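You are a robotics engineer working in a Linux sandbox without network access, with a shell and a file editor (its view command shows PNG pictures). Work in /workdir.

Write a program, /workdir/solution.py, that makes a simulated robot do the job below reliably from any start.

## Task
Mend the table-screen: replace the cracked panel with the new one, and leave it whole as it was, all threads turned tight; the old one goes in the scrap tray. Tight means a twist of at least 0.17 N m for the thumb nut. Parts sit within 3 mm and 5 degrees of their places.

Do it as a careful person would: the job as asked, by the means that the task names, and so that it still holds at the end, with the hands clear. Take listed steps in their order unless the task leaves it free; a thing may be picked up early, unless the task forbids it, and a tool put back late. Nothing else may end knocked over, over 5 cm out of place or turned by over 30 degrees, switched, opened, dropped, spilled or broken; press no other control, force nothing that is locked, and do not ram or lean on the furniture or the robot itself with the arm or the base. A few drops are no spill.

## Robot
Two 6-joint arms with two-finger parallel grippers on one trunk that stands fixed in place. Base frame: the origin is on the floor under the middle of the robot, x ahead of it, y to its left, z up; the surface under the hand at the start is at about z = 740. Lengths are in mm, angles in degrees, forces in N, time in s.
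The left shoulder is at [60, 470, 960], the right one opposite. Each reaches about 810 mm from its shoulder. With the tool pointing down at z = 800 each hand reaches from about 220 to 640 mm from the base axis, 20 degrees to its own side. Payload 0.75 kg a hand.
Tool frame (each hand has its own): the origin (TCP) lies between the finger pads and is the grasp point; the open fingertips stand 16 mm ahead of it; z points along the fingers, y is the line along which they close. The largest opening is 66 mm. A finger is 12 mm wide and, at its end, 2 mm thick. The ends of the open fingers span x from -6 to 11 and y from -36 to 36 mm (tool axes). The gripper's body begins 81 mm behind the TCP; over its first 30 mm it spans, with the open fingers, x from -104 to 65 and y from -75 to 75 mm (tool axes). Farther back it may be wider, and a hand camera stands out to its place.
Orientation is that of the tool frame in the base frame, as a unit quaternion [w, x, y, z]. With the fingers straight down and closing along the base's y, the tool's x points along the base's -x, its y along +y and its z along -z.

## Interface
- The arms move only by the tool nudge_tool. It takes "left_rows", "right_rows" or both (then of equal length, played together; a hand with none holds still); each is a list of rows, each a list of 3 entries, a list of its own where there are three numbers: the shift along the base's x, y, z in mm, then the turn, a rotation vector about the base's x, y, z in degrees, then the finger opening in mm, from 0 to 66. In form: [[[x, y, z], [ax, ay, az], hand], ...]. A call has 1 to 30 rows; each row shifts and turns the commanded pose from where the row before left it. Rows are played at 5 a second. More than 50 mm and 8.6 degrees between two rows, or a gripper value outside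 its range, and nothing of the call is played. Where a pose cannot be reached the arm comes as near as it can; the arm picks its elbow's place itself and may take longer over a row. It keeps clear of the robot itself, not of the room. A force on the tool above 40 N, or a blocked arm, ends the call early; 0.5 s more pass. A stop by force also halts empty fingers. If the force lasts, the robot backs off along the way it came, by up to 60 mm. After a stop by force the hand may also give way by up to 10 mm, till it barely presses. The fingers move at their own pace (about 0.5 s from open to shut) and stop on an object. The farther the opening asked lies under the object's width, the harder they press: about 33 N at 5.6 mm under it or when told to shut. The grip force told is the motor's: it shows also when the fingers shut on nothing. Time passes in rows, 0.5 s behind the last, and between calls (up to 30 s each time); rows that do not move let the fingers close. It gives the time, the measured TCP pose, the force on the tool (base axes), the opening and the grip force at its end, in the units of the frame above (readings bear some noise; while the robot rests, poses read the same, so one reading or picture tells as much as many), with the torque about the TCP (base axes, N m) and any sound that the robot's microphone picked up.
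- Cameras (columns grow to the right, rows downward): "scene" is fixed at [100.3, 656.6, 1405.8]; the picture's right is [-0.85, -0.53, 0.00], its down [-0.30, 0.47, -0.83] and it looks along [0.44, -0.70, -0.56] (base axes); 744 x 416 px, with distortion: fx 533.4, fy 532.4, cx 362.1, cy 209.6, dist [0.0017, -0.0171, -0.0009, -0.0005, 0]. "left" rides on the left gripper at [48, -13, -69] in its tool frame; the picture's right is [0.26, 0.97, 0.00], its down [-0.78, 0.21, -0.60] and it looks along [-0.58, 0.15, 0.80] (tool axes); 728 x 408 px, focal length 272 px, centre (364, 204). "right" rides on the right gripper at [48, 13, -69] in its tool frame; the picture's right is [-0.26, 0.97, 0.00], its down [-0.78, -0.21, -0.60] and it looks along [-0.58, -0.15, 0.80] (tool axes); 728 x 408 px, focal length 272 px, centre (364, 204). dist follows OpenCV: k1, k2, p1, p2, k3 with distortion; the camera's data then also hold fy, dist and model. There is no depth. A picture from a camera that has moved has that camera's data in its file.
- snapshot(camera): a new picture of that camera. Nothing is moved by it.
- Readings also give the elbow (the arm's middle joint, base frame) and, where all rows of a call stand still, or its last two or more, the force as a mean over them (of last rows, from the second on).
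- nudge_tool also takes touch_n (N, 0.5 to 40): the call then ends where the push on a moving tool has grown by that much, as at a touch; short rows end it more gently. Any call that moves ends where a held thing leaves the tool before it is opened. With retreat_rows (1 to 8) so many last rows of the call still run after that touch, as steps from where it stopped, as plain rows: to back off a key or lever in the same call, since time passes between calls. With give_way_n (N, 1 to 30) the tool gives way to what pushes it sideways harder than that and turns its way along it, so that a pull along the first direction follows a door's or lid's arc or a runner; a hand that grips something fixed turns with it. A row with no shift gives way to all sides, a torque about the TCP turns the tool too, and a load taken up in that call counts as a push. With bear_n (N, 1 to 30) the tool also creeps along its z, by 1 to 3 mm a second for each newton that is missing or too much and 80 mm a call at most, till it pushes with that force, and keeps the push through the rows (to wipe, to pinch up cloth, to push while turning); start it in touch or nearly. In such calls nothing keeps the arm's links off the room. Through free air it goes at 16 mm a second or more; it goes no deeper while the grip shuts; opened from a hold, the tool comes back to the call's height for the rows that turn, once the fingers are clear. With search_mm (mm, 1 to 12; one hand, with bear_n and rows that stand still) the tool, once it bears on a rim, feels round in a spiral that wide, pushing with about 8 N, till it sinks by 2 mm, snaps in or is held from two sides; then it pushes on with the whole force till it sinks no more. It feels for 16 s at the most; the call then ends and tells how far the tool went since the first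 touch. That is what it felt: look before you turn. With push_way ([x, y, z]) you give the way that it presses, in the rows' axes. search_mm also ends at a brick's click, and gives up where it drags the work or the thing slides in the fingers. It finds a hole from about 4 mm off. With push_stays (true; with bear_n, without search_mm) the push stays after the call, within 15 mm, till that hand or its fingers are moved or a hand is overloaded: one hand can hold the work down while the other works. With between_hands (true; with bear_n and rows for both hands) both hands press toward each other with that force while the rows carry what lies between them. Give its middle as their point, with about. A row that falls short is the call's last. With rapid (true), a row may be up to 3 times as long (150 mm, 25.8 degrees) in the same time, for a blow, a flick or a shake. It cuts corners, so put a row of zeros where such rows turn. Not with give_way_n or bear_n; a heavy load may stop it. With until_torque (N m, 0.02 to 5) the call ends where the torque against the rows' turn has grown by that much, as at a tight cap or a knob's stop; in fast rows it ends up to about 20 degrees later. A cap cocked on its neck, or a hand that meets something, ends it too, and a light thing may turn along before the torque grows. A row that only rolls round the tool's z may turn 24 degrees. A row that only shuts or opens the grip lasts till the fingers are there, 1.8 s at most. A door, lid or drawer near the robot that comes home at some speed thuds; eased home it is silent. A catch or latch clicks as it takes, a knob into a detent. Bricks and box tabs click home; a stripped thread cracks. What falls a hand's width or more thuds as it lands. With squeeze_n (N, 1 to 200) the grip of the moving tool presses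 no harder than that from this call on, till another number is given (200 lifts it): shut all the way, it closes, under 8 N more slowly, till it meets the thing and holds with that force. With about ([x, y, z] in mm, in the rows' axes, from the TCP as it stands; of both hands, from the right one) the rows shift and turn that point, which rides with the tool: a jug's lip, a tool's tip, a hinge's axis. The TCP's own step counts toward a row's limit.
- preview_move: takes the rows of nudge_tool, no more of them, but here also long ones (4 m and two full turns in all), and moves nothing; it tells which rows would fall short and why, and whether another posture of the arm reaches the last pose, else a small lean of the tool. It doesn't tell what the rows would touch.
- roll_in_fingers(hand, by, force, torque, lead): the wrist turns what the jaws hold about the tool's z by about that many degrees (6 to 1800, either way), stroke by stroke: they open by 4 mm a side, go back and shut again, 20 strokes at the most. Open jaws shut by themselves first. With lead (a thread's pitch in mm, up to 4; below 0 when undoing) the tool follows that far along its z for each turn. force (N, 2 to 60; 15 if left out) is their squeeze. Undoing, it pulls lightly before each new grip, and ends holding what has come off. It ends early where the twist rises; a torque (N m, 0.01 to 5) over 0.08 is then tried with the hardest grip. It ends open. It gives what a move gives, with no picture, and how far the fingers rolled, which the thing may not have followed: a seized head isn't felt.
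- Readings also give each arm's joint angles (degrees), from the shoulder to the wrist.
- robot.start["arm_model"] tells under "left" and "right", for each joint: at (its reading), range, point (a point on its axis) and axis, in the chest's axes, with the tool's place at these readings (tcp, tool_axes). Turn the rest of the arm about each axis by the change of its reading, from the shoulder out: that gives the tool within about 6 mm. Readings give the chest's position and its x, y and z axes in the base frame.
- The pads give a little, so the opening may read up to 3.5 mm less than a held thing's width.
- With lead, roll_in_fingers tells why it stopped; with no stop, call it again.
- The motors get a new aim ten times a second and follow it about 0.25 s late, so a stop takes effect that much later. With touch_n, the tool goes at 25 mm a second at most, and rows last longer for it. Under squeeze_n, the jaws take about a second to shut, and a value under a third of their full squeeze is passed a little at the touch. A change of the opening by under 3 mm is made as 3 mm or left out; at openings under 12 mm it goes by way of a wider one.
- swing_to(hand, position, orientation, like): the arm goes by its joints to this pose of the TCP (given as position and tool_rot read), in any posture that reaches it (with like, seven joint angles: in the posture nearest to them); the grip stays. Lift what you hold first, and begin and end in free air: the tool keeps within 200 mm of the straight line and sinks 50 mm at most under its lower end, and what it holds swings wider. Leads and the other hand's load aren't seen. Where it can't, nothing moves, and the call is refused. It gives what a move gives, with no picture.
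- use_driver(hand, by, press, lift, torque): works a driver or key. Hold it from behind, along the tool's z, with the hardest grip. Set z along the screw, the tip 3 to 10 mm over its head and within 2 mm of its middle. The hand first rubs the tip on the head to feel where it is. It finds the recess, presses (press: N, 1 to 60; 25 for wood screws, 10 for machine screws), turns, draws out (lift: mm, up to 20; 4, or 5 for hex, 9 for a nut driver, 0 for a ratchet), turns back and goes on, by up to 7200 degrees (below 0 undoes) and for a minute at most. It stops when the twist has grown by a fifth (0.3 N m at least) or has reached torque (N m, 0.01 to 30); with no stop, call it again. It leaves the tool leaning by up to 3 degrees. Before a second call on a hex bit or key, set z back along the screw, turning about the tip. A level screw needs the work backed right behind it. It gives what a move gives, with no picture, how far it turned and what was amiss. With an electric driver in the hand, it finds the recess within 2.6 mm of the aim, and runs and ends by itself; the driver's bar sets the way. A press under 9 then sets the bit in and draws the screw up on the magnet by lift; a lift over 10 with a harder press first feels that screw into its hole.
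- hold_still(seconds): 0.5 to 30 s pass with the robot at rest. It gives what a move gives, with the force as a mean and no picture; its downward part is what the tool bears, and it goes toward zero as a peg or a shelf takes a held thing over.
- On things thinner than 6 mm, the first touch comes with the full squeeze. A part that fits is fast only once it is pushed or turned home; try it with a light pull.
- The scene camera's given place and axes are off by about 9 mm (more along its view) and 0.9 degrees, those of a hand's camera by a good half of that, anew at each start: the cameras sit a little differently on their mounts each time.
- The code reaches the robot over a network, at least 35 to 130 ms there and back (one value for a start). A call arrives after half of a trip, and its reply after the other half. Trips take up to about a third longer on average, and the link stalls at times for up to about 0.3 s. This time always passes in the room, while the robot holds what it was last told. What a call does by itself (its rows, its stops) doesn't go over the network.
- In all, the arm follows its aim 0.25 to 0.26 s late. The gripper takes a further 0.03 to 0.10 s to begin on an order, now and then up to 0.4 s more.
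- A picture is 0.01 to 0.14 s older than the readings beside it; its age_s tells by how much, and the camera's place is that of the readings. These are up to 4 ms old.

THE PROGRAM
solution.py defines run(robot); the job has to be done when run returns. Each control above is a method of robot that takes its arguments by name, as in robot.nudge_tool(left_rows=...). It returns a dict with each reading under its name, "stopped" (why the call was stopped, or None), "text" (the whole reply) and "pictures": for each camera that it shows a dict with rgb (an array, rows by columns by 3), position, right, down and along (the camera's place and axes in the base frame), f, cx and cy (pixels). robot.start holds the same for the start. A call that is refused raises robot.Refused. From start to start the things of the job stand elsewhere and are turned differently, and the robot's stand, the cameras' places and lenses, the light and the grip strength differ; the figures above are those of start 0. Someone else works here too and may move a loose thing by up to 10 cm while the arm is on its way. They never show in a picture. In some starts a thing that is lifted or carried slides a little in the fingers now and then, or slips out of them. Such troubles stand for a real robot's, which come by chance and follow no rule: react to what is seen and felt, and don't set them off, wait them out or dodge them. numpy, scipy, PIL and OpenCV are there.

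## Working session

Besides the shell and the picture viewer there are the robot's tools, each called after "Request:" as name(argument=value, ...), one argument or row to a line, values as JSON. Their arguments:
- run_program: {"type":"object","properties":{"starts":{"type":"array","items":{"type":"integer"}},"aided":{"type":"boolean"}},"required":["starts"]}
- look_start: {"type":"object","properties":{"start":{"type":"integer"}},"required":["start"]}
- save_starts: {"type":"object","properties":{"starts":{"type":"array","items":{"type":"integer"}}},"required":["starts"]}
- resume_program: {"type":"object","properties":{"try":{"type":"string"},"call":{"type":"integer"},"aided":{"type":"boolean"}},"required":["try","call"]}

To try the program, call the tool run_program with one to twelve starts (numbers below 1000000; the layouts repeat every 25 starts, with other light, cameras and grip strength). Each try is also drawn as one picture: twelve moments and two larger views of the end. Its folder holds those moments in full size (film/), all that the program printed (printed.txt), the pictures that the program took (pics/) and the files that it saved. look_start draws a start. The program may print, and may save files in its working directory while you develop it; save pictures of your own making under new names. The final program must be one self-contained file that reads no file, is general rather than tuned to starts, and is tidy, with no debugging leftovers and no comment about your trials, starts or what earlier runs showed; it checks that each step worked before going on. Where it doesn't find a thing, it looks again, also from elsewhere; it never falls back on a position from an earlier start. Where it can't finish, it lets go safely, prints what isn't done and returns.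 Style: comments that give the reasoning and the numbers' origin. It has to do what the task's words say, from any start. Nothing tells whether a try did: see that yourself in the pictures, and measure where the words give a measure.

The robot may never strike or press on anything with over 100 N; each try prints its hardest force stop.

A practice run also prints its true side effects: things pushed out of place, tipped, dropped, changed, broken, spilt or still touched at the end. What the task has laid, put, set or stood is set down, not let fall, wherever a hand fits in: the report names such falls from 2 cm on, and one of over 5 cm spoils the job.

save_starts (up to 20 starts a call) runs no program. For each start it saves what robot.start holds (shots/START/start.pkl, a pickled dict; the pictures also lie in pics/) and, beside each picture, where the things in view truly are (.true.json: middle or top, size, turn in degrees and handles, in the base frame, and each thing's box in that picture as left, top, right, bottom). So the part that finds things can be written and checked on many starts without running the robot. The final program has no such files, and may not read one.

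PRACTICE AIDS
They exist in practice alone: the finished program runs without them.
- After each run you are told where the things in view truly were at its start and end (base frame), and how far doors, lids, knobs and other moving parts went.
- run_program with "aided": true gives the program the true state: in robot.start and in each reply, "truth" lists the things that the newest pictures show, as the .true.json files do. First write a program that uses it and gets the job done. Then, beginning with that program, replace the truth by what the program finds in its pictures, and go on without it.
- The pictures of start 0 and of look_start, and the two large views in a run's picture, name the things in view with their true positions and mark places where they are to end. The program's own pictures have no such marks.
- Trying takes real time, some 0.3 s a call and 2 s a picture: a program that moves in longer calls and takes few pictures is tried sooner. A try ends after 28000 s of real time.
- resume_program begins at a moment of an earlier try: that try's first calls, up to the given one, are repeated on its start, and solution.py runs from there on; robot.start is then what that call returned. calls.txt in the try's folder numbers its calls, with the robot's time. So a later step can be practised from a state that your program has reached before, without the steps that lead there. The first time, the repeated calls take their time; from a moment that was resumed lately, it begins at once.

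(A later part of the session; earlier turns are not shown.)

```bash
cd /workdir; cat src/g_job.py
```

```text
# ---------------------------------------------------------------------------------------------
# The job
# ---------------------------------------------------------------------------------------------
FINGERTIP = np.array([3.5, 0, TIP])  # the middle of the shut fingers' ends
NUT_GRIP = pose((0, 0, TIP + 3.5), DOWN)  # fingertips just under the nut's twelve-sided head
NUT_WIDE, RAIL_WIDE, BAR_HIGH, CREST_WIDE, POST_WIDE, PANEL_WIDE = 25.0, 24.0, 12.0, 11.0, 21.5, 6.0
NUT_OPEN, RAIL_OPEN, PANEL_OPEN = 36, 44, 30
NUT_FREE = 158.0  # six turns of 1 mm over the rail the nut leaves the thread
LEAN = 40         # leaning so far over a nut, the gripper's body is still 8 mm clear of the table
STROKE = 168.0    # the last joint turns this far either way
# The twist read at a tight nut: the task's 0.17 N m, 0.04 for the wrist's own friction, 0.04 for the
# hand's weight on the nut, and a margin. The fingers only slip round the nut at about 0.55.
TIGHT = 0.32


def edge_grips(height, offsets, leans):
    """Grips across an upright plate with the fingertips at this height, the most upright first.

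    The hand leans within the plate's plane, which gives it up to 100 mm more reach. Its camera
    is kept on the upper side.
    """
    choices = sorted(product(offsets, leans, (1, -1)), key=lambda c: 1.5 * c[0] + c[1])
    return [pose((0, side * offset, height), turn([-side * lean, 0, 0]) @ turn(UP * 90 * side) @ DOWN)
            @ pose(-FINGERTIP) for offset, lean, side in choices]


def nut_grips(nut):
    """Grips on a nut as it lies, in groups by how far the fingers are off its axis.

    The last group takes a nut that lies on its rim by the faces, only to bring it into the open.
    """
    where, groups = nut.world(), {}
    axis = where[:3, 2]
    heading = np.degrees(np.arctan2(axis[1], axis[0]))
    yaws = range(0, 360, 30) if tilt_of(where) < 20 else heading + np.add.outer((0, 20, -20), range(0, 360, 90)).ravel()
    for yaw, lean in product(sorted(yaws, key=lambda yaw: abs(wrap(yaw))), range(-LEAN, LEAN + 1, 10)):
        # The fingertips go 4 mm past the middle of the head, but stay 3 mm over what it lies on.
        tool = pose(apply(where, HEAD), turn(UP * yaw) @ turn([0, lean, 0]) @ DOWN) @ pose(4 * UP - FINGERTIP)
        tool = shifted(tool, UP * max(0, nut.lowest() + 3 - apply(tool, [(-2, 0, TIP), (9, 0, TIP)])[:, 2].min()))
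        across, off = abs(tool[:3, 1] @ axis), np.degrees(np.arccos(np.clip(-tool[:3, 2] @ axis, -1, 1)))
        if off < 3 and axis[2] > 0.99:
            groups.setdefault(0, []).append(upright(0, 0, 0, yaw - yaw_of(where)) @ NUT_GRIP)
        elif across < 0.4 or across > 0.9:
            groups.setdefault(round(off / 10 + 3 * across + 20 * (across > 0.9)), []).append(inv(where) @ tool)
    return [groups[key] for key in sorted(groups)]


def spare_grips(rail):
    """Grips that only serve to bring the rail into the open: grips, the hand's roll about it, and its width.

    A bar on its side is taken beside the crest. On that, or on the crest, the pads overlap so far that
    they turn the rail square to themselves; so the hand may come rolled, away from what is in its way.
    """
    quarters = round(np.degrees(np.arctan2(-rail.world()[2, 0], rail.world()[2, 2])) / 90)
    bar, crest = pose(UP * 6, turn([0, -90 * quarters, 0])), pose(UP * 19.5)
    holds = ([(bar, (62, 85), BAR_HIGH)] if quarters % 2 else
             [(crest, (0,), CREST_WIDE)] * (quarters == 0) + [(bar, (0, 30, 62, 85), RAIL_WIDE)])
    return [([middle @ grip for grip in edge_grips(-2.5, offsets, (0, 10, 20, 30))],
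             middle @ pose(axes=turn([0, roll, 0])) @ inv(middle), width)
            for middle, offsets, width in holds for roll in ((0, 9, -9, 18, -18) if width < RAIL_WIDE else (0,))]


RAIL_GRIPS = edge_grips(3.5, (0,), (0, 10, 20, 30))
POST_GRIPS = edge_grips(95, (79,), (50, 60, 70))
PANEL_GRIPS = edge_grips(PANEL_HIGH - 25, (0, 15, 30), (0, 10, 20, 30))
PANEL_OUT = POST_TOP - BASE_TOP  # the panel is out of its grooves when it has risen so far
RAIL_OUT = STUD_TOP - POST_TOP   # and the rail off the studs
HALF_TURN = upright(0, 0, 0, 180)


class Job(Worker):
    def __init__(self, robot):
        self.stand = Thing("screen", stand_shape(), yaws=range(-81, 90, 9))
        self.rail = Thing("rail", rail_shape(), lies=RAIL_LIES)
        self.nuts = [Thing(f"{side} thumb nut", nut_shape(), yaws=[0], lies=NUT_LIES) for side in ("left", "right")]
        self.old = Thing("cracked panel", panel_shape())
        self.new = Thing("new panel", panel_shape(), pose(UP * HOLDER_FLOOR), range(0, 180, 6))
        self.holder = Thing("holder", holder_shape())
        self.tray = Thing("scrap tray", tray_shape())
        self.leaflet = Thing("leaflet", leaflet_shape())
        super().__init__(robot, [self.stand, self.rail, *self.nuts, self.old, self.new,
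                                 self.holder, self.tray, self.leaflet])
        self.seats = {self.rail: pose(UP * POST_TOP), self.old: pose(UP * BASE_TOP), self.new: pose(UP * BASE_TOP),
                      self.nuts[0]: pose((0, STUD_Y, RAIL_TOP)), self.nuts[1]: pose((0, -STUD_Y, RAIL_TOP))}
        for thing in (self.rail, self.old, *self.nuts):
            self.scene.put(thing, self.stand, self.seats[thing], [0.1, 0.1, 0.1, 0.3, 0.3, 0.15])
        self.scene.put(self.holder, self.new, np.eye(4), [0.01] * 6)
        for nut in self.nuts:
            nut.shelves = [self.stand, self.holder]
        self.screen_home, self.tight, self.put_off = None, set(), set()
        self.surveyed = self.shaken = self.scrapped = False

    # -- survey --

    def calibrate(self):
        """Find each camera's true mount from its own fingers, seen wide and half open, and its colours."""
        robot = self.scene.robot
        for arm in self.arms:
            shots = [arm.first_shot]
            arm.swing(arm.posture(self.home(arm)))
            for opening in (24, 50):
                arm.grip(opening)
                shots.append((robot.snapshot(camera=arm.name)["pictures"][arm.name]["rgb"], arm.width, arm.world()))
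            arm.grip(66)
            arm.camera.calibrate([(rgb, opening) for rgb, opening, _ in shots])
            arm.camera.learn_table([(rgb, tool) for rgb, _, tool in shots])

    def survey(self):
        scene, stand = self.scene, self.stand
        first = self.search(stand)
        scene.put(self.leaflet, None, stand.world(), [0.01] * 6)
        # Each arm sees the screen from two sides, which tells how far its joints' readings are off.
        # These pictures also show the bare table before the screen, and where to seek the rest.
        hints = {self.tray: (0, None), self.new: (0, None)}
        for arm in (first, self.other(first)):
            for aim, heading, pitch in (((-90, 0, 40), -80 * arm.side, 50), (stand.middle, 0, 70)):
                self.make_way(arm)
                if self.face(arm, apply(stand.world(), aim), heading, pitch, 360) and scene.look(arm, stand):
                    scene.note_table(arm, scene.shot)
                    for thing, (best, _) in hints.items():
                        where, area, shown = scene.guess(arm, scene.shot, thing, table_grid((420, 0), (220, 650), 16))
                        if area * shown > best:
                            hints[thing] = area * shown, where
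        self.screen_home = stand.world()
        scene.put(self.leaflet, None, self.screen_home, [0.01] * 6)
        for thing, (_, where) in hints.items():
            thing.pose = where
            self.search(thing)
        # Wherever the screen stands, there is table.
        scene.bare[stand.shape[0].gap(apply(inv(stand.world()), scene.cells + UP * 10)) < 25] = 1
        self.surveyed = True

    def search(self, thing):
        """Where someone else has moved the screen, that is its place from now on."""
        before = thing.pose
        arm = super().search(thing)
        if thing is self.stand and self.surveyed:
            self.screen_home = thing.world() @ inv(before) @ self.screen_home
        return arm

    # -- reach --

    def strain(self):
        """How far the arms have to stretch at most, for the nuts and the panels' ways out and in."""
        top = self.stand.world() @ pose(UP * (POST_TOP + 14))
        arms = [self.by_nearness(thing.world()[:3, 3])[0] for thing in (self.tray, self.holder)]
        return max([min(arm.stretch(top @ grip) for grip in PANEL_GRIPS) for arm in arms]
                   + [self.nut_arm(nut).stretch(self.over_stud(nut)) for nut in self.nuts])

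    def parking_plan(self):
        """Places for the parts that are still to come off or are in a hand, or None.

        Where room is scarce, the long rail has to have the first pick.
        """
        hands = {}
        for thing in (*self.nuts, self.rail):
            if thing.parent in self.arms:
                hands[thing] = thing.parent, inv(thing.pose)
            elif thing.parent is self.old.parent is self.stand:
                hands[thing] = self.rail_hand() if thing is self.rail else (self.nut_arm(thing), NUT_GRIP)
        for order in (list(hands), list(hands)[::-1]):
            plan, taken = {}, []
            for thing in order:
                arm, grip = hands[thing]
                where = plan[thing] = self.parking(arm, thing, grip, taken)
                if where is None:
                    break
                taken += [(prism, where) for prism in thing.shape]
                taken += [(prism, where @ grip) for prism in gripper_shape(RAIL_OPEN) if prism.middle[2] > 0]
            else:
                return plan
        return None

    def choose(self, thing, grips, places, opening, arms=None, but=(), spare=0):
        """The first arm that can have a thing at all these poses with room for the hand, and its best grip."""
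        obstacles = self.scene.solids([other for other in self.scene.things
                                       if not any(map(other.rides_on, (thing, *but, *self.arms)))])
        obstacles.append((PLATFORM, np.eye(4)))
        for arm in arms or self.by_nearness(places[0][:3, 3]):
            # A grip is the worse, the less it has of 25 mm of reach to spare and of 18 mm round the
            # gripper's body, which no camera watches. Of equal ones the first is taken.
            costs = [max(REACH - 25, *(arm.stretch(place @ grip) for place in places)) for grip in grips]
            best, least = None, np.inf
            for k in np.argsort(costs, kind="stable"):
                tools = [place @ grips[k] for place in places]
                passed = tools + [tools[0] @ pose(-UP * 45)]
                if (costs[k] < least and all(arm.stretch(tool) < REACH - spare for tool in tools)
                        and all(map(arm.reaches, tools))
                        and all(room(tool, hand(opening), obstacles, spare) > 2 for tool in passed)):
                    gap = clearance([(prism, tool) for prism in GRIPPER_BODY for tool in passed], obstacles, 18)
                    if costs[k] + 2.5 * (18 - gap) < least:
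                        best, least = grips[k], costs[k] + 2.5 * (18 - gap)
            if best is not None:
                return arm, best
        raise Trouble(f"no grip on the {thing.name} is within reach")

    def place_for_screen(self, stretch, suits=lambda: True):
        """The nearest place to which the screen can slide, where an arm's stretch is in reach and it suits.

        It is to have 8 mm to spare in reach, at the table's edge and beside other things, or else 3.
        """
        stand, here, gaps = self.stand, self.stand.world(), self.bare_gap()
        others = self.scene.solids([thing for thing in self.scene.things
                                    if not thing.rides_on(stand) and thing is not self.leaflet])
        places = [shifted(self.leaflet.world(), (x, y, 0)) for x in range(-170, 21, 10) for y in range(-100, 101, 5)]
        places.sort(key=lambda where: norm((where - here)[:3, 3]))
        now = clearance([(stand.shape[2], here)], others)

        def free(where, spare):
            way = (where - here)[:3, 3]
            return self.on_bare(gaps, apply(where, [(-30, 0, 0)]))[0] > spare and all(
                clearance([(stand.shape[2], shifted(where, -part * way))], others, spare)
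                > min(spare - 2, now - 2 if part else spare) for part in (0, 0.25, 0.5, 0.75))

        try:
            for spare, where in product((8, 3), [here] + places):
                stand.pose = where
                if stretch() < REACH - spare and (where is here or free(where, spare)) and suits():
                    return where
        finally:
            stand.pose = here
        raise Trouble("there is no place where the arms reach all of the screen")

    def slide_screen(self, where, arms):
        """Take the screen by a post and slide it to this place. The hand keeps hold of it."""
        stand = self.stand
        for arm in arms:
            with suppress(Trouble):
                own_side = [grip for grip in POST_GRIPS if grip[1, 3] * arm.side > 0]
                _, grip = self.choose(stand, own_side, [stand.world(), where], RAIL_OPEN, [arm])
                break
        else:
            raise Trouble("no post of the screen is within reach")
        self.locate(arm, stand)
        self.reach_round(arm, stand, grip, RAIL_OPEN, (50,))
        self.clasp(arm, stand, POST_WIDE)
        self.take(arm, stand, grip)
        beyond = np.zeros(3)
        for _ in range(4):
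            # Only the place and the turn about the vertical are changed, so the base stays flat.
            here = stand.world()
            slide = upright(*where[:2, 3], 0, yaw_of(where)) @ inv(upright(*here[:2, 3], 0, yaw_of(here)))
            way = (where - here)[:3, 3] * [1, 1, 0]
            if norm(way) < 5 and abs(yaw_of(slide)) < 5:
                break
            # The screen's drag holds the soft arm back, so it is aimed beyond, by what was missed so far.
            beyond += way * min(0.7, (8 if beyond.any() else 4) / max(norm(way), 1))
            arm.line(shifted(slide @ arm.world(), beyond), 30, learn=False)
            # The screen may twist in the fingers. Where it shows too little from so near, their hold is trusted.
            self.scene.loosen(stand, on_table(1, 2))
            self.scene.look(arm, stand)
            log('slid', short(stand.world()), 'to', short(where))
        arm.relax()
        return arm

    def move_screen(self, where):
        self.leave(self.slide_screen(where, self.by_nearness(self.tray.world()[:3, 3])))

    def draw_near(self):
        """Bring the screen to where the arms reach all of it, and have room to park its parts."""
        self.move_screen(self.place_for_screen(self.strain, lambda: self.parking_plan() is not None))

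    def make_room(self, thing, hold):
        """Slide the screen away from a thing that could be taken so (arm, grip, opening) but for it."""
        if hold is None:
            raise Trouble(f"no grip on the {thing.name} is within reach")
< truncated lines 267-636 >
...     if not self.over_seat(thing):
            if stretch() > REACH:
                self.retire(arm)
                self.leave(self.slide_screen(self.place_for_screen(stretch), [helper]))
            self.travel(arm, over(entry + 14, across=-35))
        self.watch(arm, thing, seat)
        if not self.over_seat(thing):
            if stretch() > REACH + 3:
                raise Trouble(f"the {thing.name} has slid, and its seat is out of reach")
            arm.line(over(entry + 12, across=self.miss(thing, seat)[3]), 40)
            arm.line(over(entry + 12), 40)
        if heights(0.3).max() > entry - 4:
            # The camera tells the way across to about 1 mm; tries after the second go round that.
            for across in (0, 0, 1.3, -1.3, 2.3, -2.3):
                arm.settle(over(entry + 5, tilt, inside, across), 0.8, 2)
                heights(0.3)
                arm.settle(over(entry + 5, tilt, inside, across), 0.6, 4)
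                arm.line(over(entry - 6, tilt, inside, across), 12, learn=False)
                if heights(0.7)[0] < entry - 3:
                    break
            else:
                raise Trouble(f"the {thing.name} doesn't go in")
            for swing in (0, 0, 1.5, -1.5, 2.7, -2.7):
                arm.line(over(entry - 6, tilt, outside, 0, swing), 10, learn=False)
                arm.line(over(entry - 10, 0, 0.8 * outside, 0, swing), 6, learn=False)
                if heights(1).max() < entry - 5:
                    break
            else:
                arm.line(over(entry + 10), 20)
                raise Trouble(f"the {thing.name} goes in at one end only")
        for height in (entry / 2, -2, -8, -16):
            arm.line(over(min(height, self.miss(thing, seat)[5])), 30, learn=False)
            left = heights(2).max()
            if left < 2:
                break
        arm.relax()
        if left > 15:
            raise Trouble(f"the {thing.name} sticks half way in")
        arm.grip(RAIL_OPEN)
        self.scene.put(thing, stand, shifted(seat, UP * left / 2), [0.5 + left / 4, 0.3, 0.3, 0.4, 0.6, 2 + left / 2])
        self.rise(arm, 50)
        self.see(helper, stand)
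        log('free', self.miss(thing, seat))

    # -- nuts, going on --

    def nut_hold(self, nut, but=()):
        """The best arm, grip and opening for picking a nut up, or None."""
        arms = [self.nut_arm(nut), self.other(self.nut_arm(nut))]
        places = [nut.world(), shifted(nut.world(), UP * 60)]
        for grips, opening in product(nut_grips(nut), (RAIL_OPEN, NUT_OPEN)):
            with suppress(Trouble):
                return *self.choose(nut, grips, places, opening, arms, but), opening
        return None

    def fetch_nut(self, nut):
        """Pick a nut up, straight from above if it stands upright and in the open.

        Else it is taken with the hand leaning one way and parked with it leaning the other way,
        which turns it by up to 80 degrees each time.
        """
        self.locate(self.nut_arm(nut), nut, 220)
        if nut.fallen:
            self.study(nut, 150)
        hold = self.nut_hold(nut)
        if hold is None:
            # A nut that has fallen beside the new panel is in the open once that has left its holder.
            if self.seated(self.new) and self.seated(self.rail):
                self.make_room(nut, self.nut_hold(nut, [self.stand]))
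            self.put_off.add(nut)
            return
        self.put_off.discard(nut)
        arm, grip, opening = hold
        log('grip', arm.name, opening, short(nut.world() @ grip), 'off', np.degrees(np.arccos(-grip[2, 2])))
        self.reach_round(arm, nut, grip, opening, (45, 20))
        self.clasp(arm, nut, (NUT_HIGH, NUT_WIDE) if nut.fallen else NUT_WIDE)
        # The pads turn it square to themselves: they lie on its rim, or else on its faces.
        axis = grip[2, :3] * ([0, 1, 0] if arm.width < 19 and abs(grip[2, 1]) > 0.1 else [1, 0, 1])
        head = apply(inv(arm.world()) @ nut.world(), HEAD) * [1, 0, 1]
        axes = DOWN @ Rotation.align_vectors([DOWN @ axis], [UP])[0].as_matrix()
        self.scene.put(nut, arm, pose(head, axes) @ pose(-HEAD), [1, 1, 1, 1, 1, 1])
        nut.fallen = grip[2, 2] > -0.999
        self.rise(arm, 40)

    def start_nut(self, arm):
        """Slip the held nut over the tip of its stud, and give it a first turn under light pressure."""
        nut, stand = self.held(arm), self.stand

        def over(height):
            place = apply(stand.world() @ self.seats[nut], UP * (height - RAIL_TOP))
            return self.bring(arm, upright(*place, yaw_of(nut.world())))

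        self.make_way(arm)
        self.travel(arm, self.over_stud(nut))
        self.scene.unsettle(stand, 2, 1)
        self.scene.unsettle(nut, 2.5, 3)
        self.see(arm, nut, stand)
        arm.roll(-arm.spin * STROKE)
        self.see(arm, nut, stand)
        for _ in range(6):
            arm.settle(over(STUD_TOP + 4), 0.8, 2)
            self.see(arm, nut, stand)
            log('hover', self.miss(nut, self.seats[nut]))
            arm.settle(over(STUD_TOP + 4), 0.5, 4)
            log('settled', self.miss(nut, self.seats[nut]))
            arm.line(over(NUT_FREE - 5), 12, learn=False, ease=False)
            log('lowered', self.miss(nut, self.seats[nut]))
            self.scene.loosen(stand, on_table(0.7, 0.5))
            self.scene.loosen(nut, [1, 1, 0, 0.3, 0.3, 1])
            self.see(arm, nut, stand)
            log('seen', self.miss(nut, self.seats[nut]))
            if self.nut_height(nut) < STUD_TOP - 3:
                break
        else:
            raise Trouble(f"the {nut.name} doesn't go onto its stud")
        self.scene.put(nut, stand, shifted(self.seats[nut], UP * (NUT_FREE - RAIL_TOP)), [0.1, 0.1, 0.1, 0.3, 0.3, 2])
        arm.roll(arm.spin * STROKE)
        arm.relax()
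        self.run_down(arm, nut, NUT_FREE - 2.5)
        self.back_off(arm, 25)

    def run_down(self, arm, nut, height):
        """Spin a nut down to this height with a light grip. The hand ends open and wound back."""
        for count in range(12):
            self.wind_back(arm, nut, arm.spin)
            log('stroke', count, '%.2f' % self.nut_height(nut), short(self.stand.world()))
            if self.nut_height(nut) < height:
                return
            # If three strokes haven't brought it down, it is pressed into its thread once more.
            if count % 3 == 2 and self.nut_height(nut) > NUT_FREE - 1.2:
                self.clasp(arm, nut, NUT_WIDE)
                arm.line(shifted(arm.world(), -UP * 5), 20, learn=False, ease=False)
                arm.roll(arm.spin * STROKE)
                arm.relax()
            else:
                self.clasp(arm, nut, NUT_WIDE, 12)
                arm.roll(arm.spin * STROKE)
        raise Trouble(f"the {nut.name} doesn't take its thread")

    def tighten(self, nut):
        """Screw a nut down with the hand of its own side, while the other hand holds the screen.

        Left to itself, the light screen spins round on the table at 0.13 N m.
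        """
        arm = self.arms[self.nuts.index(nut)]
        helper = self.other(arm)
        self.slide_screen(self.place_for_screen(lambda: arm.stretch(self.over_stud(nut))), [helper])
        self.reach_round(arm, nut, NUT_GRIP, NUT_OPEN, (22,))
        self.run_down(arm, nut, RAIL_TOP + 1.7)
        for _ in range(5):
            if self.turn_home(arm, nut):
                break
            self.wind_back(arm, nut, arm.spin)
        else:
            raise Trouble(f"the {nut.name} doesn't get tight")
        arm.relax()
        arm.grip(NUT_OPEN)
        self.see(arm, nut)
        log('tight at', self.nut_height(nut))
        if self.nut_height(nut) > RAIL_TOP + 2:
            raise Trouble(f"the {nut.name} is tight before it is down")
        self.tight.add(nut)
        self.back_off(arm, 22)
        self.leave(helper)

    def turn_home(self, arm, nut):
        """One stroke, step by step, with a look at the twist after each. True if the nut got tight.

        Once the nut bears on the rail, the twist grows by up to 0.02 N m a degree.
        """
        self.clasp(arm, nut, NUT_WIDE)
        last, step = 0.0, 3.0
        while arm.spin * arm.aim[5] + step < STROKE:
            arm.roll(arm.aim[5] + arm.spin * step)
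            twist = abs(arm.twist)
            if twist > 0.1: log('twist %.3f q7 %.1f w %.1f' % (arm.twist, arm.q[5], arm.width), truth('thumb nut'))
            if min(twist, last) > TIGHT - 0.03 and twist + last > 2 * TIGHT:
                return True
            last, step = twist, np.clip((TIGHT - twist) / 0.022, 1.5, 2 * step)
        return False

    # -- the order of the work --

    def seated(self, thing):
        return thing.parent is self.stand and thing.placed() and abs(self.miss(thing, self.seats[thing])[5]) < 3

    def over_seat(self, thing):
        return norm(self.miss(thing, self.seats[thing])[3:5]) < 10

    def at_home(self):
        """The screen has to end within 50 mm and 30 degrees of its place; this keeps well inside."""
        away = between(self.screen_home, self.stand.world())
        return norm(away[3:]) < 20 and norm(away[:3]) < 10

    def next_step(self):
        """What is due now, judged by where the parts are: a method and its arguments, or None."""
        stand, rail, old, new = self.stand, self.rail, self.old, self.new
        if self.shaken:
            return self.recover,
        if any(arm.camera.table is None for arm in self.arms):
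            return self.calibrate,
        if not self.surveyed:
            return self.survey,
        for arm in self.arms:
            thing = self.held(arm)
            if thing is old:
                return self.lay_in_tray, arm
            if thing is new or (thing is rail and new.parent is stand and not rail.fallen):
                return self.set_in, arm
            if (thing in self.nuts and new.parent is rail.parent is stand and not thing.fallen
                    and arm.stretch(self.over_stud(thing)) < REACH + 3):
                return self.start_nut, arm
            if thing is not None:
                return self.park, arm
        for nut in self.nuts:
            if nut.fallen and nut not in self.put_off:
                return self.fetch_nut, nut
        whole = all(thing.parent is stand for thing in (new, rail, *self.nuts))
        if not whole and self.strain() > REACH - 1:
            return self.draw_near,
        if old.parent is stand:
            for nut in self.nuts:
                if nut.parent is stand:
                    return (self.draw_near,) if self.parking_plan() is None else (self.unscrew, nut)
            return (self.lift_rail,) if rail.parent is stand else (self.pull_old,)
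        for thing in (new, rail):
            if not self.seated(thing):
                return self.fetch, thing
        for nut in self.nuts:
            if nut.parent is not stand:
                return self.fetch_nut, nut
        # The nut that is nearer to its own arm comes first: the screen may have to slide for the other.
        for arm, nut in sorted(zip(self.arms, self.nuts), key=lambda pair: pair[0].stretch(self.over_stud(pair[1]))):
            if nut not in self.tight:
                return self.tighten, nut
        return None if self.at_home() else (self.move_screen, self.screen_home)

    def recover(self):
        """After a trouble: stop pushing, open the empty hands, and see how things stand now."""
        scene, stand, slipped = self.scene, self.stand, None
        self.shaken = False
        for arm in self.arms:
            thing = self.held(arm)
            arm.relax()
            if thing is stand:
                with suppress(Trouble):
                    self.leave(arm)
            elif thing is not None and arm.width < 1.5:
                slipped, over_seat = thing, self.over_seat(thing)
                below = upright(*thing.world()[:2, 3], TABLE, yaw_of(thing.world())) @ thing.rest
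                scene.put(thing, None, None if thing is self.old else below, on_table(30, 30))
                thing.fallen = bool(thing.lies)
            if self.held(arm) is None:
                arm.grip(RAIL_OPEN)
        if not self.surveyed:
            return
        arm = next(arm for arm in self.by_nearness(stand.world()[:3, 3]) if self.held(arm) is None)
        scene.unsettle(stand, 5, 5)
        self.locate(arm, stand)
        if slipped is not None and over_seat:
            # It may have slid back down its studs or grooves.
            elsewhere = slipped.pose
            scene.put(slipped, stand, self.seats[slipped], [0.3, 0.3, 0.3, 0.4, 0.4, 4])
            if scene.look(arm, stand) and scene.shares[slipped] > SURE:
                slipped.fallen = False
                return
            scene.put(slipped, None, elsewhere, on_table(30, 30))
        if slipped is self.rail:
            self.search(slipped)

    # -- the end --

    def let_go(self, arm):
        """Put away what the hand still holds, or at least lower it onto whatever is under it."""
        thing = self.held(arm)
        if thing not in (None, self.stand) and not self.over_seat(thing):
            with suppress(Trouble):
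                (self.lay_in_tray if thing in (self.old, self.new) else self.park)(arm)
        if self.held(arm) is not None:
            with suppress(Trouble):
                arm.touch_down(shifted(arm.world(), UP * (TABLE - thing.lowest())), 5)
            arm.grip(RAIL_OPEN)
            self.scene.hand_over(thing, None, on_table(3, 3))
            self.back_off(arm, 50)

    def undone(self):
        checks = {"the cracked panel isn't in the scrap tray": self.old.parent is self.tray and self.scrapped,
                  "the new panel isn't in the screen": self.seated(self.new),
                  "the rail isn't on the screen": self.seated(self.rail),
                  "the screen isn't at its place": not self.surveyed or self.at_home()}
        checks.update({f"the {nut.name} isn't tightened": nut in self.tight for nut in self.nuts})
        return [text for text, done in checks.items() if not done]


def run(robot):
    job = Job(robot)
    # The job has some 22 steps. Each trouble costs two more, and each regrasp of a fallen nut too.
    troubles = 0
    for _ in range(70):
        try:
            step = job.next_step()
            if step is None:
                break
            begin_step(job, step)  # DEV
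            step[0](*step[1:])
        except Exception as trouble:  # whatever it was, the job goes on or ends with the hands clear
            print(f"Trouble: {trouble}")
            note_trouble(job, trouble)  # DEV
            job.shaken, troubles = True, troubles + 1
            if troubles == 12:
                break
    for finish, arm in product((job.let_go, job.retire), job.arms):
        with suppress(Exception):
            finish(arm)
    print("Not done: " + "; ".join(job.undone()) if job.undone() else "The screen is mended.")
```

```bash
cd /workdir; sed -n 262,640p src/g_job.py
```

```text
    def make_room(self, thing, hold):
        """Slide the screen away from a thing that could be taken so (arm, grip, opening) but for it."""
        if hold is None:
            raise Trouble(f"no grip on the {thing.name} is within reach")
        _, grip, opening = hold
        hands = [(prism, thing.world() @ grip @ pose(-UP * back))
                 for prism in gripper_shape(opening) for back in (0, 45)]
        self.move_screen(self.place_for_screen(
            self.strain, lambda: clearance(hands, self.scene.solids(self.scene.group(self.stand)), 15) >= 15))

    def leave(self, arm):
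        """Let go of a thing that stands on the table, back off and see that it stands there."""
        thing = self.held(arm)
        where = thing.world()
        arm.relax()
        arm.grip(RAIL_OPEN if abs(arm.world()[2, 1]) < 0.3 else arm.width + 12)  # one finger may lie under it
        self.scene.put(thing, None, upright(*where[:2, 3], TABLE, yaw_of(where)), on_table(3, 2))
        self.back_off(arm, 50)
        if not thing.fallen:
            self.see(arm, thing)

    def lie_for(self, thing, grip):
        """How a thing is to be set down: upright, or a fallen one as nearly so as the hand can lean.

        Tilted by 45 degrees, the rail is 10 past its balance, and sinks onto its underside.
        """
        if not thing.fallen:
            return np.eye(4)
        if thing is self.rail:
            turns = (turn([0, tilt, 0]) for tilt in (0, 45, -45, 135))
            return resting(thing.shape, next(axes for axes in turns if axes[2] @ grip[:3, 2] < -0.5))
        turns = {lean: turn([0, lean, 0]) @ DOWN @ grip[:3, :3].T for lean in range(-LEAN, LEAN + 1, 2)}
        return resting(thing.shape, turns[max(turns, key=lambda lean: turns[lean][2, 2] - abs(lean) / 1e4)])

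    def regrips(self, arm, thing, where):
        """If a thing that this hand sets down so can be taken on from there: by the best grips, or the next."""
        if not thing.fallen and (thing is self.rail or arm is self.nut_arm(thing)):
            return True
        if thing is self.rail:
            return where[2, 2] < 0.9 or all(self.hold_for_seat(thing, shifted(where, (x, 0, 0))) for x in (-5, 5))
        lying, rights_itself = Thing(thing.name, thing.shape), where[2, 2] > np.cos(35 * RAD)
        lying.pose = upright(*where[:2, 3], TABLE, 0) if rights_itself else where
        grips = sum(nut_grips(lying)[:1 if rights_itself else 2], [])
        arms = [self.nut_arm(thing)] if rights_itself else self.arms
        with suppress(Trouble):
            return self.choose(thing, grips, [lying.pose], NUT_OPEN, arms, spare=8)
        return False

    def parking(self, arm, thing, grip, taken):
        """The best pose on bare table at which this hand can set a thing down, or None."""
        scene, gaps, lie = self.scene, self.bare_gap(), self.lie_for(thing, grip)
        # Beyond the tray the table may end, and a wooden floor looks just like it.
        x, y = scene.cells[..., 0], scene.cells[..., 1]
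        places = scene.cells[(gaps > 15) & (x < self.leaflet.world()[0, 3] + 30)
                             & (y > self.tray.world()[1, 3]) & (y < self.holder.world()[1, 3] + 170)]
        others = [other for other in scene.things if other is not thing and other.parent not in self.arms]
        obstacles = scene.solids(others) + taken + [(PLATFORM, np.eye(4))]
        fingertips = apply(grip, [(3, 25, TIP), (3, -25, TIP)])
        outline = np.concatenate([prism.points[::12] for prism in thing.shape] + [fingertips])
        palm = np.array(list(product(np.linspace(-104, 65, 6), np.linspace(-75, 75, 6), [-81])))
        options = []
        for yaw in (0, 90, 180, -90) if thing is self.rail and not thing.fallen else range(0, 360, 45):
            # All places are first judged at once, by a few points of the thing and the hand.
            turned = upright(0, 0, 0, yaw) @ lie
            wrist = apply(turned @ grip, (0, 0, -arm.hand_length)) + UP * 60
            edge = self.on_bare(gaps, places[:, None] + apply(turned, outline)).min(1)
            fit = np.flatnonzero((edge > 6) & (norm(places + wrist - arm.shoulder, axis=1) < REACH - 10))
            points = places[fit, None] + apply(turned, np.r_[outline, apply(grip, palm)])
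            free = np.min([prism.gap(apply(inv(frame), points)).min(1) for prism, frame in obstacles], 0)
            # A good place is near, has room, isn't hidden behind the screen nor right at the shoulder.
            cost = (norm(places[fit] - thing.world()[:3, 3], axis=1)
                    + 8 * np.maximum(20 - edge[fit], 0) + 8 * np.maximum(25 - free, 0)
                    + 300 * (places[fit, 0] > self.stand.world()[0, 3])
                    + 2 * np.maximum(300 - norm((places[fit] - arm.shoulder)[:, :2], axis=1), 0))
            options += [(cost[k], *places[fit[k]], yaw) for k in np.flatnonzero(free > 10)]
        for _, *place in sorted(options):
            where = upright(*place) @ lie
            solids = [(prism, where) for prism in thing.shape]
            solids += [(prism, where @ grip) for prism in gripper_shape(RAIL_OPEN)]
            if (clearance(solids, obstacles, 10) >= 10 and arm.reaches(where @ grip)
                    and arm.smooth([shifted(where @ grip, UP * 45), where @ grip]) and self.regrips(arm, thing, where)):
                return where
        return None

    def park(self, arm):
        thing = self.held(arm)
        if thing in self.nuts and not thing.fallen:
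            thing.pose = pose(thing.pose[:3, 3], inv(NUT_GRIP)[:3, :3])  # a round thing has no turn of its own
        plan = self.parking_plan()
        if plan is None:
            raise Trouble(f"there is no bare place for the {thing.name}")
        where = plan[thing]
        log('park at', short(where))
        self.travel(arm, shifted(self.bring(arm, where), UP * 45))
        arm.line(shifted(self.bring(arm, where), UP * (12 if thing in self.nuts else 20)), 60)
        touched = arm.touch_down(self.bring(arm, where), 10)
        log('touch at', short(thing.world()))
        # It may have slid in the fingers, by as much as they overlap it, and so touch that much sooner.
        if not touched or thing.lowest() > TABLE + (10 if thing in self.nuts else 22):
            self.scene.bare[norm(self.scene.cells - where[:3, 3], axis=2) < 60] = 0
            self.rise(arm, 55)
            raise Trouble(f"there is no bare table under the {thing.name}")
        thing.fallen = where[2, 2] < np.cos(15 * RAD)
        self.leave(arm)

    # -- nuts --

    def nut_pose(self, arm, nut):
        """The grip on a nut with the hand turned as it is."""
        return upright(*nut.world()[:3, 3], yaw_of(arm.world() @ pose(axes=DOWN))) @ NUT_GRIP

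    def nut_height(self, nut):
        return (inv(self.stand.world()) @ nut.world())[2, 3]

    def over_stud(self, nut):
        """The hand's pose with the nut 12 mm over the tip of its stud."""
        return self.stand.world() @ shifted(self.seats[nut], UP * 25) @ NUT_GRIP

    def nut_arm(self, nut):
        return min(self.arms, key=lambda arm: arm.stretch(self.over_stud(nut)))

    def wind_back(self, arm, nut, way):
        """Open, turn the hand back for a stroke this way round, and centre it on the nut anew."""
        arm.grip(NUT_OPEN)
        arm.roll(-way * STROKE)
        # Each stroke drags the light screen along by about 1 mm and half a degree.
        self.scene.loosen(self.stand, on_table(2, 2))
        self.scene.loosen(nut, [0, 0, 0, 0.1, 0.1, 1])
        self.see(arm, nut)
        arm.settle(self.nut_pose(arm, nut), 0.9)

    def break_loose(self, arm, nut):
        """The first stroke. It takes about as much twist as spins the light screen on the table.

        So the hand bears down on the nut, and a look after 16 degrees tells which of them turns.
        """
        self.clasp(arm, nut, NUT_WIDE)
        start, grip, yaw = arm.aim[5], arm.world(), yaw_of(self.stand.world())
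        for press in (4, 7, 10):
            arm.line(shifted(grip, -UP * press), 20, learn=False, ease=False)
            arm.roll(start - arm.spin * 16)
            self.scene.loosen(self.stand, on_table(1, 5), nut.world())
            self.see(arm, nut)
            log('loosen', press, short(self.stand.world()), arm.twist)
            if abs(wrap(yaw_of(self.stand.world()) - yaw)) < 4:
                arm.roll(-arm.spin * STROKE)
                arm.relax()
                return
        raise Trouble(f"the screen turns along with the {nut.name}")

    def unscrew(self, nut):
        arm = self.nut_arm(nut)
        way = -arm.spin
        self.locate(arm, nut)
        self.reach_round(arm, nut, NUT_GRIP, NUT_OPEN, (30,))
        for count in range(14):
            self.wind_back(arm, nut, way)
            free = self.nut_height(nut) > NUT_FREE - 1 and count >= 6
            log('stroke', count, '%.2f' % self.nut_height(nut), short(self.stand.pose))
            if count == 0:
                self.break_loose(arm, nut)
            else:
                self.clasp(arm, nut, NUT_WIDE, 12)
                arm.roll(way * STROKE)
            if free:
                break
        else:
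            raise Trouble(f"the {nut.name} doesn't come off")
        self.clasp(arm, nut, NUT_WIDE)
        self.scene.put(nut, arm, inv(NUT_GRIP), [1.5, 1.5, 0.01, 1, 1, 1.5])
        self.rise(arm, 19, 30)
        self.see(arm, nut, self.stand)
        return arm

    # -- rail and panels --

    def rail_hand(self):
        where = self.stand.world() @ self.seats[self.rail]
        return self.choose(self.rail, RAIL_GRIPS, [where, shifted(where, UP * 55)], RAIL_OPEN, but=self.nuts)

    def lift_rail(self):
        rail = self.rail
        arm, grip = self.rail_hand()
        self.locate(arm, rail)
        self.reach_round(arm, rail, grip, RAIL_OPEN, (50,))
        self.clasp(arm, rail, RAIL_WIDE)
        self.take(arm, rail, grip)
        self.rise(arm, 45, 30)
        self.see(arm, rail, self.stand)
        return arm

    def pull_old(self):
        old = self.old
        where = old.world()
        arms = self.by_nearness(self.tray.world()[:3, 3])[:1]
        arm, grip = self.choose(old, PANEL_GRIPS, [where, shifted(where, UP * (PANEL_OUT + 12))], PANEL_OPEN, arms)
        self.locate(arm, self.tray)
        self.locate(arm, old)
        self.reach_round(arm, old, grip, PANEL_OPEN, (50,))
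        self.clasp(arm, old, PANEL_WIDE)
        self.take(arm, old, grip)
        self.rise(arm, PANEL_OUT + 12, 40)
        return arm

    def laying(self, arm, low, slope, flip, yaw):
        """The tool's poses for laying the held panel in the tray with the fingers at this slope.

        The panel's far edge is set on the tray's floor. Then the fingers open, its near edge
        lies on the lower one, and that takes it down and slips out so low over the floor.
        """
        side = self.tray.world() @ upright(0, 0, 0, yaw)
        foot, outward = side @ pose((-71, 0, TRAY_FLOOR + 3)), side[:3, 0]
        tool = self.bring(arm, foot @ pose(axes=turn([0, 90 - slope, 0])) @ flip)
        tips = apply(inv(foot) @ tool, FINGERTIP + np.outer([1, -1], [0, RAIL_OPEN / 2, 0]))
        x, _, z = tips[tips[:, 2].argmin()]
        down = (np.sqrt((PANEL_HIGH - 8) ** 2 - low ** 2) - x) * outward + (low - z) * UP
        # On the way the hand gives up its lean within the panel's plane, so that it gets lower.
        lean = np.degrees(np.arctan(tool[2, 0] / tool[2, 2]))
        steps = [(0, 0, 0), (0.5, 0, 0), (1, 0, 0), (1, 20, 0), (1, 22, 20), (1, 26, 60)]
        return [shifted(tool, down * part + outward * out + UP * up) @ pose(FINGERTIP, turn([0, lean * part, 0]))
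                @ pose(-FINGERTIP) for part, out, up in steps]

    def lay_in_tray(self, arm, sure=False):
        tray, panel = self.tray, self.held(arm)
        obstacles = self.obstacles(arm, tray) + [(prism, tray.world()) for prism in tray.shape[1:]]
        for manner in product(range(18, 50, 6), range(35, 71, 5), (np.eye(4), HALF_TURN), (90, -90)):
            way = self.laying(arm, *manner)
            hover = shifted(way[0], UP * 50)
            if all(room(tool, hand(RAIL_OPEN), obstacles) > 6 for tool in way) and arm.smooth([hover] + way):
                path = self.route(arm, hover)
                if path is not None:
                    break
        else:
            raise Trouble("the hand has no room over the scrap tray")
        log('laying', manner[:2], manner[3], [round(room(tool, hand(44), obstacles)) for tool in way])
        arm.follow(path)
        self.scene.unsettle(tray, 2, 1)
        if not self.scene.look(arm, tray) and not sure:
            # Either the tray has been moved, or the panel hides too much of it.
            self.retire(arm)
            self.locate(self.other(arm), tray)
            self.make_way(arm)
            return self.lay_in_tray(arm, True)
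        way = self.laying(arm, *manner)
        arm.line(shifted(way[0], UP * 15), 40, learn=False)
        arm.touch_down(way[0], 2)
        log('foot', short(inv(tray.world()) @ panel.world()))
        self.scene.put(panel, tray, inv(tray.world()) @ self.lying(panel.world()), [8, 0.3, 0.3, 0.5, 8, 8])
        arm.grip(RAIL_OPEN)
        for tool in (way[2], way[3], way[5]):
            arm.line(tool, 40, learn=False)
        self.locate(arm, tray)
        # The panel's face covers 0.55 of the tray's floor.
        floor = table_grid((0, 0), (100, 75), 5) - UP * (TABLE - 10)
        floor = apply(inv(arm.world() @ arm.camera.mount) @ tray.world(), floor)
        self.scrapped = sample(self.scene.shot.paint[CREAM], arm.camera.pixel(floor)).mean() > 0.3
        log('lies', sample(self.scene.shot.paint[CREAM], arm.camera.pixel(floor)).mean())

    @staticmethod
    def lying(leaning):
        """The pose of a leaning panel when it has sunk flat about its lower edge."""
        flat = leaning[:3, 2] * [1, 1, 0]
        flat /= norm(flat)
        face = UP * np.sign(leaning[2, 0])
        return pose((*leaning[:2, 3], TABLE + TRAY_FLOOR + 3), np.c_[face, np.cross(flat, face), flat])

    def hold_for_seat(self, thing, where, but=()):
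        """Arm, grip and opening with which the new panel or the rail can be taken there and set in, or None."""
        grips, wide, entry = ((RAIL_GRIPS, RAIL_OPEN, RAIL_OUT) if thing is self.rail
                              else (PANEL_GRIPS, PANEL_OPEN, PANEL_OUT))
        seat, options = self.stand.world() @ self.seats[thing], []
        for flip, opening in product((np.eye(4), HALF_TURN), (wide, wide - 8)):
            places = [where, shifted(where, UP * 60), seat @ flip, shifted(seat, UP * (entry + 14)) @ flip]
            with suppress(Trouble):
                arm, grip = self.choose(thing, grips, places, opening, but=but)
                roll = arm.posture(where @ grip)[5] - arm.posture(seat @ flip @ grip)[5]
                cost = arm.stretch(where @ grip) + 3 * tilt_of(grip) + abs(roll) / 10
                options.append(((-opening, cost), (arm, grip, opening)))
        return min(options, key=lambda option: option[0])[1] if options else None

    def fetch(self, thing):
        """Pick up the new panel or the rail."""
        self.locate(self.by_nearness(thing.world()[:3, 3])[0], thing)
        if thing.fallen:
            self.study(thing, 220)
        hold = self.hold_for_seat(thing, thing.world()) if thing.world()[2, 2] > 0.9 else None
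        if hold is None and thing is self.rail:
            return self.rescue_rail()
        if hold is None:
            return self.make_room(thing, self.hold_for_seat(thing, thing.world(), [self.stand]))
        arm, grip, opening = hold
        self.reach_round(arm, thing, grip, opening, (60,))
        thing.fallen = thing is self.rail  # if the fingers miss it, it is looked at more closely
        self.clasp(arm, thing, RAIL_WIDE if thing is self.rail else PANEL_WIDE)
        thing.fallen = False
        if self.holder.parent is thing:
            self.scene.hand_over(self.holder, None, on_table(3, 2))
        self.take(arm, thing, grip)
        self.rise(arm, 45, 30)

    def rescue_rail(self):
        """Pick up a rail that has rolled over or lies in a tight spot, to park it upright in the open."""
        rail, arms = self.rail, self.by_nearness(self.rail.world()[:3, 3])
        rail.fallen = True
        for but, (grips, roll, width), arm in product(((), [self.stand]), spare_grips(rail), arms):
            where, opening = rail.world() @ roll, round(width + 18)
            with suppress(Trouble):
                _, grip = self.choose(rail, grips, [where, shifted(where, UP * 60)], opening, [arm], but)
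                if self.parking(arm, rail, grip, []) is not None:
                    break
        else:
            raise Trouble("no grip on the rail is within reach")
        log('rescue', arm.name, width, but, short(rail.world()), short(where @ grip))
        if but:
            return self.make_room(rail, (arm, roll @ grip, opening))
        self.reach_round(arm, rail, roll @ grip, opening, (60, 25))
        self.clasp(arm, rail, width)
        self.take(arm, rail, grip)
        self.rise(arm, 45, 30)

    def seat_for(self, arm, thing):
        """The thing's seat, turned whichever way round the hand reaches better."""
        seats = [self.seats[thing] @ flip for flip in (np.eye(4), HALF_TURN)]
        return min(seats, key=lambda seat: arm.stretch(self.bring(arm, self.stand.world() @ seat)))

    def watch(self, arm, thing, seat):
        """Have the other hand's camera look on from two sides while this one sets a thing in."""
        helper, stand = self.other(arm), self.stand
        keep_out = [(prism, self.bring(arm, stand.world() @ shifted(seat, UP * height)))
                    for prism in gripper_shape(RAIL_OPEN) for height in (0, 60)]
        target = apply(stand.world(), (0, 25 * helper.side, POST_TOP - 10))
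        helper.grip(66)
        self.scene.unsettle(stand, 2, 1)
        self.scene.unsettle(thing, 6, 5)
        if self.face(helper, target, yaw_of(stand.world()) + 15 * arm.side, 30, 250, keep_out):
            self.scene.look(helper, thing, stand)
        if not self.face(helper, target, yaw_of(stand.world()) + 60 * arm.side, 30, 250, keep_out):
            raise Trouble(f"the {helper.name} arm finds no place to look from")
        self.see(helper, thing, stand)

    def miss(self, thing, seat):
        """How far a thing is from its seat, in the screen's axes."""
        return between(seat, inv(self.stand.world()) @ thing.world())

    def set_in(self, arm):
        """Lower the held rail onto its studs, or the held panel into its grooves."""
        thing, stand, helper = self.held(arm), self.stand, self.other(arm)
        seat = self.seat_for(arm, thing)
        # The round tips of the studs guide the rail. The panel has only 1 mm of play either way, so it
        # is tilted: its near corner goes in first, well inside, and is slid out to the groove's back.
        entry, tilt, inside, outside = (RAIL_OUT, 0, 0, 0) if thing is self.rail else (PANEL_OUT, 4, -4, 2.5)
        corners = np.array([[0, side * PANEL_HALF, seat[2, 3]] for side in (helper.side, arm.side)])

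        def over(height, tilt=0, out=0, across=0, swing=0):
            """The tool's pose for the near corner at this height, and the far one raised or swung."""
            axes = turn([arm.side * tilt, 0, swing / (2 * PANEL_HALF * RAD)])
            corner = pose(corners[0] + [across, helper.side * out, height], axes)
            return self.bring(arm, stand.world() @ corner @ pose(-corners[0]) @ seat)

        def heights(shift):
            """Look how high both corners are, after the screen may have been pushed so far."""
            self.scene.loosen(thing, [1, 1, 0.5, 0.3, 0.5, 0.5])
            self.scene.unsettle(stand, shift, shift / 2)
            self.see(helper, thing, stand)
            out = apply(inv(stand.world()) @ thing.world() @ inv(seat), corners)[:, 2] - seat[2, 3]
            log('seen', self.miss(thing, seat), out)
            return out

        def stretch():
            return max(arm.stretch(over(entry + 14)), arm.stretch(over(entry + 5, tilt, inside)))

        # It is first held before the screen, as it may hang lower in the fingers than it was taken.
        self.make_way(arm)
        if not self.over_seat(thing):
            if stretch() > REACH:
                self.retire(arm)
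                self.leave(self.slide_screen(self.place_for_screen(stretch), [helper]))
            self.travel(arm, over(entry + 14, across=-35))
```

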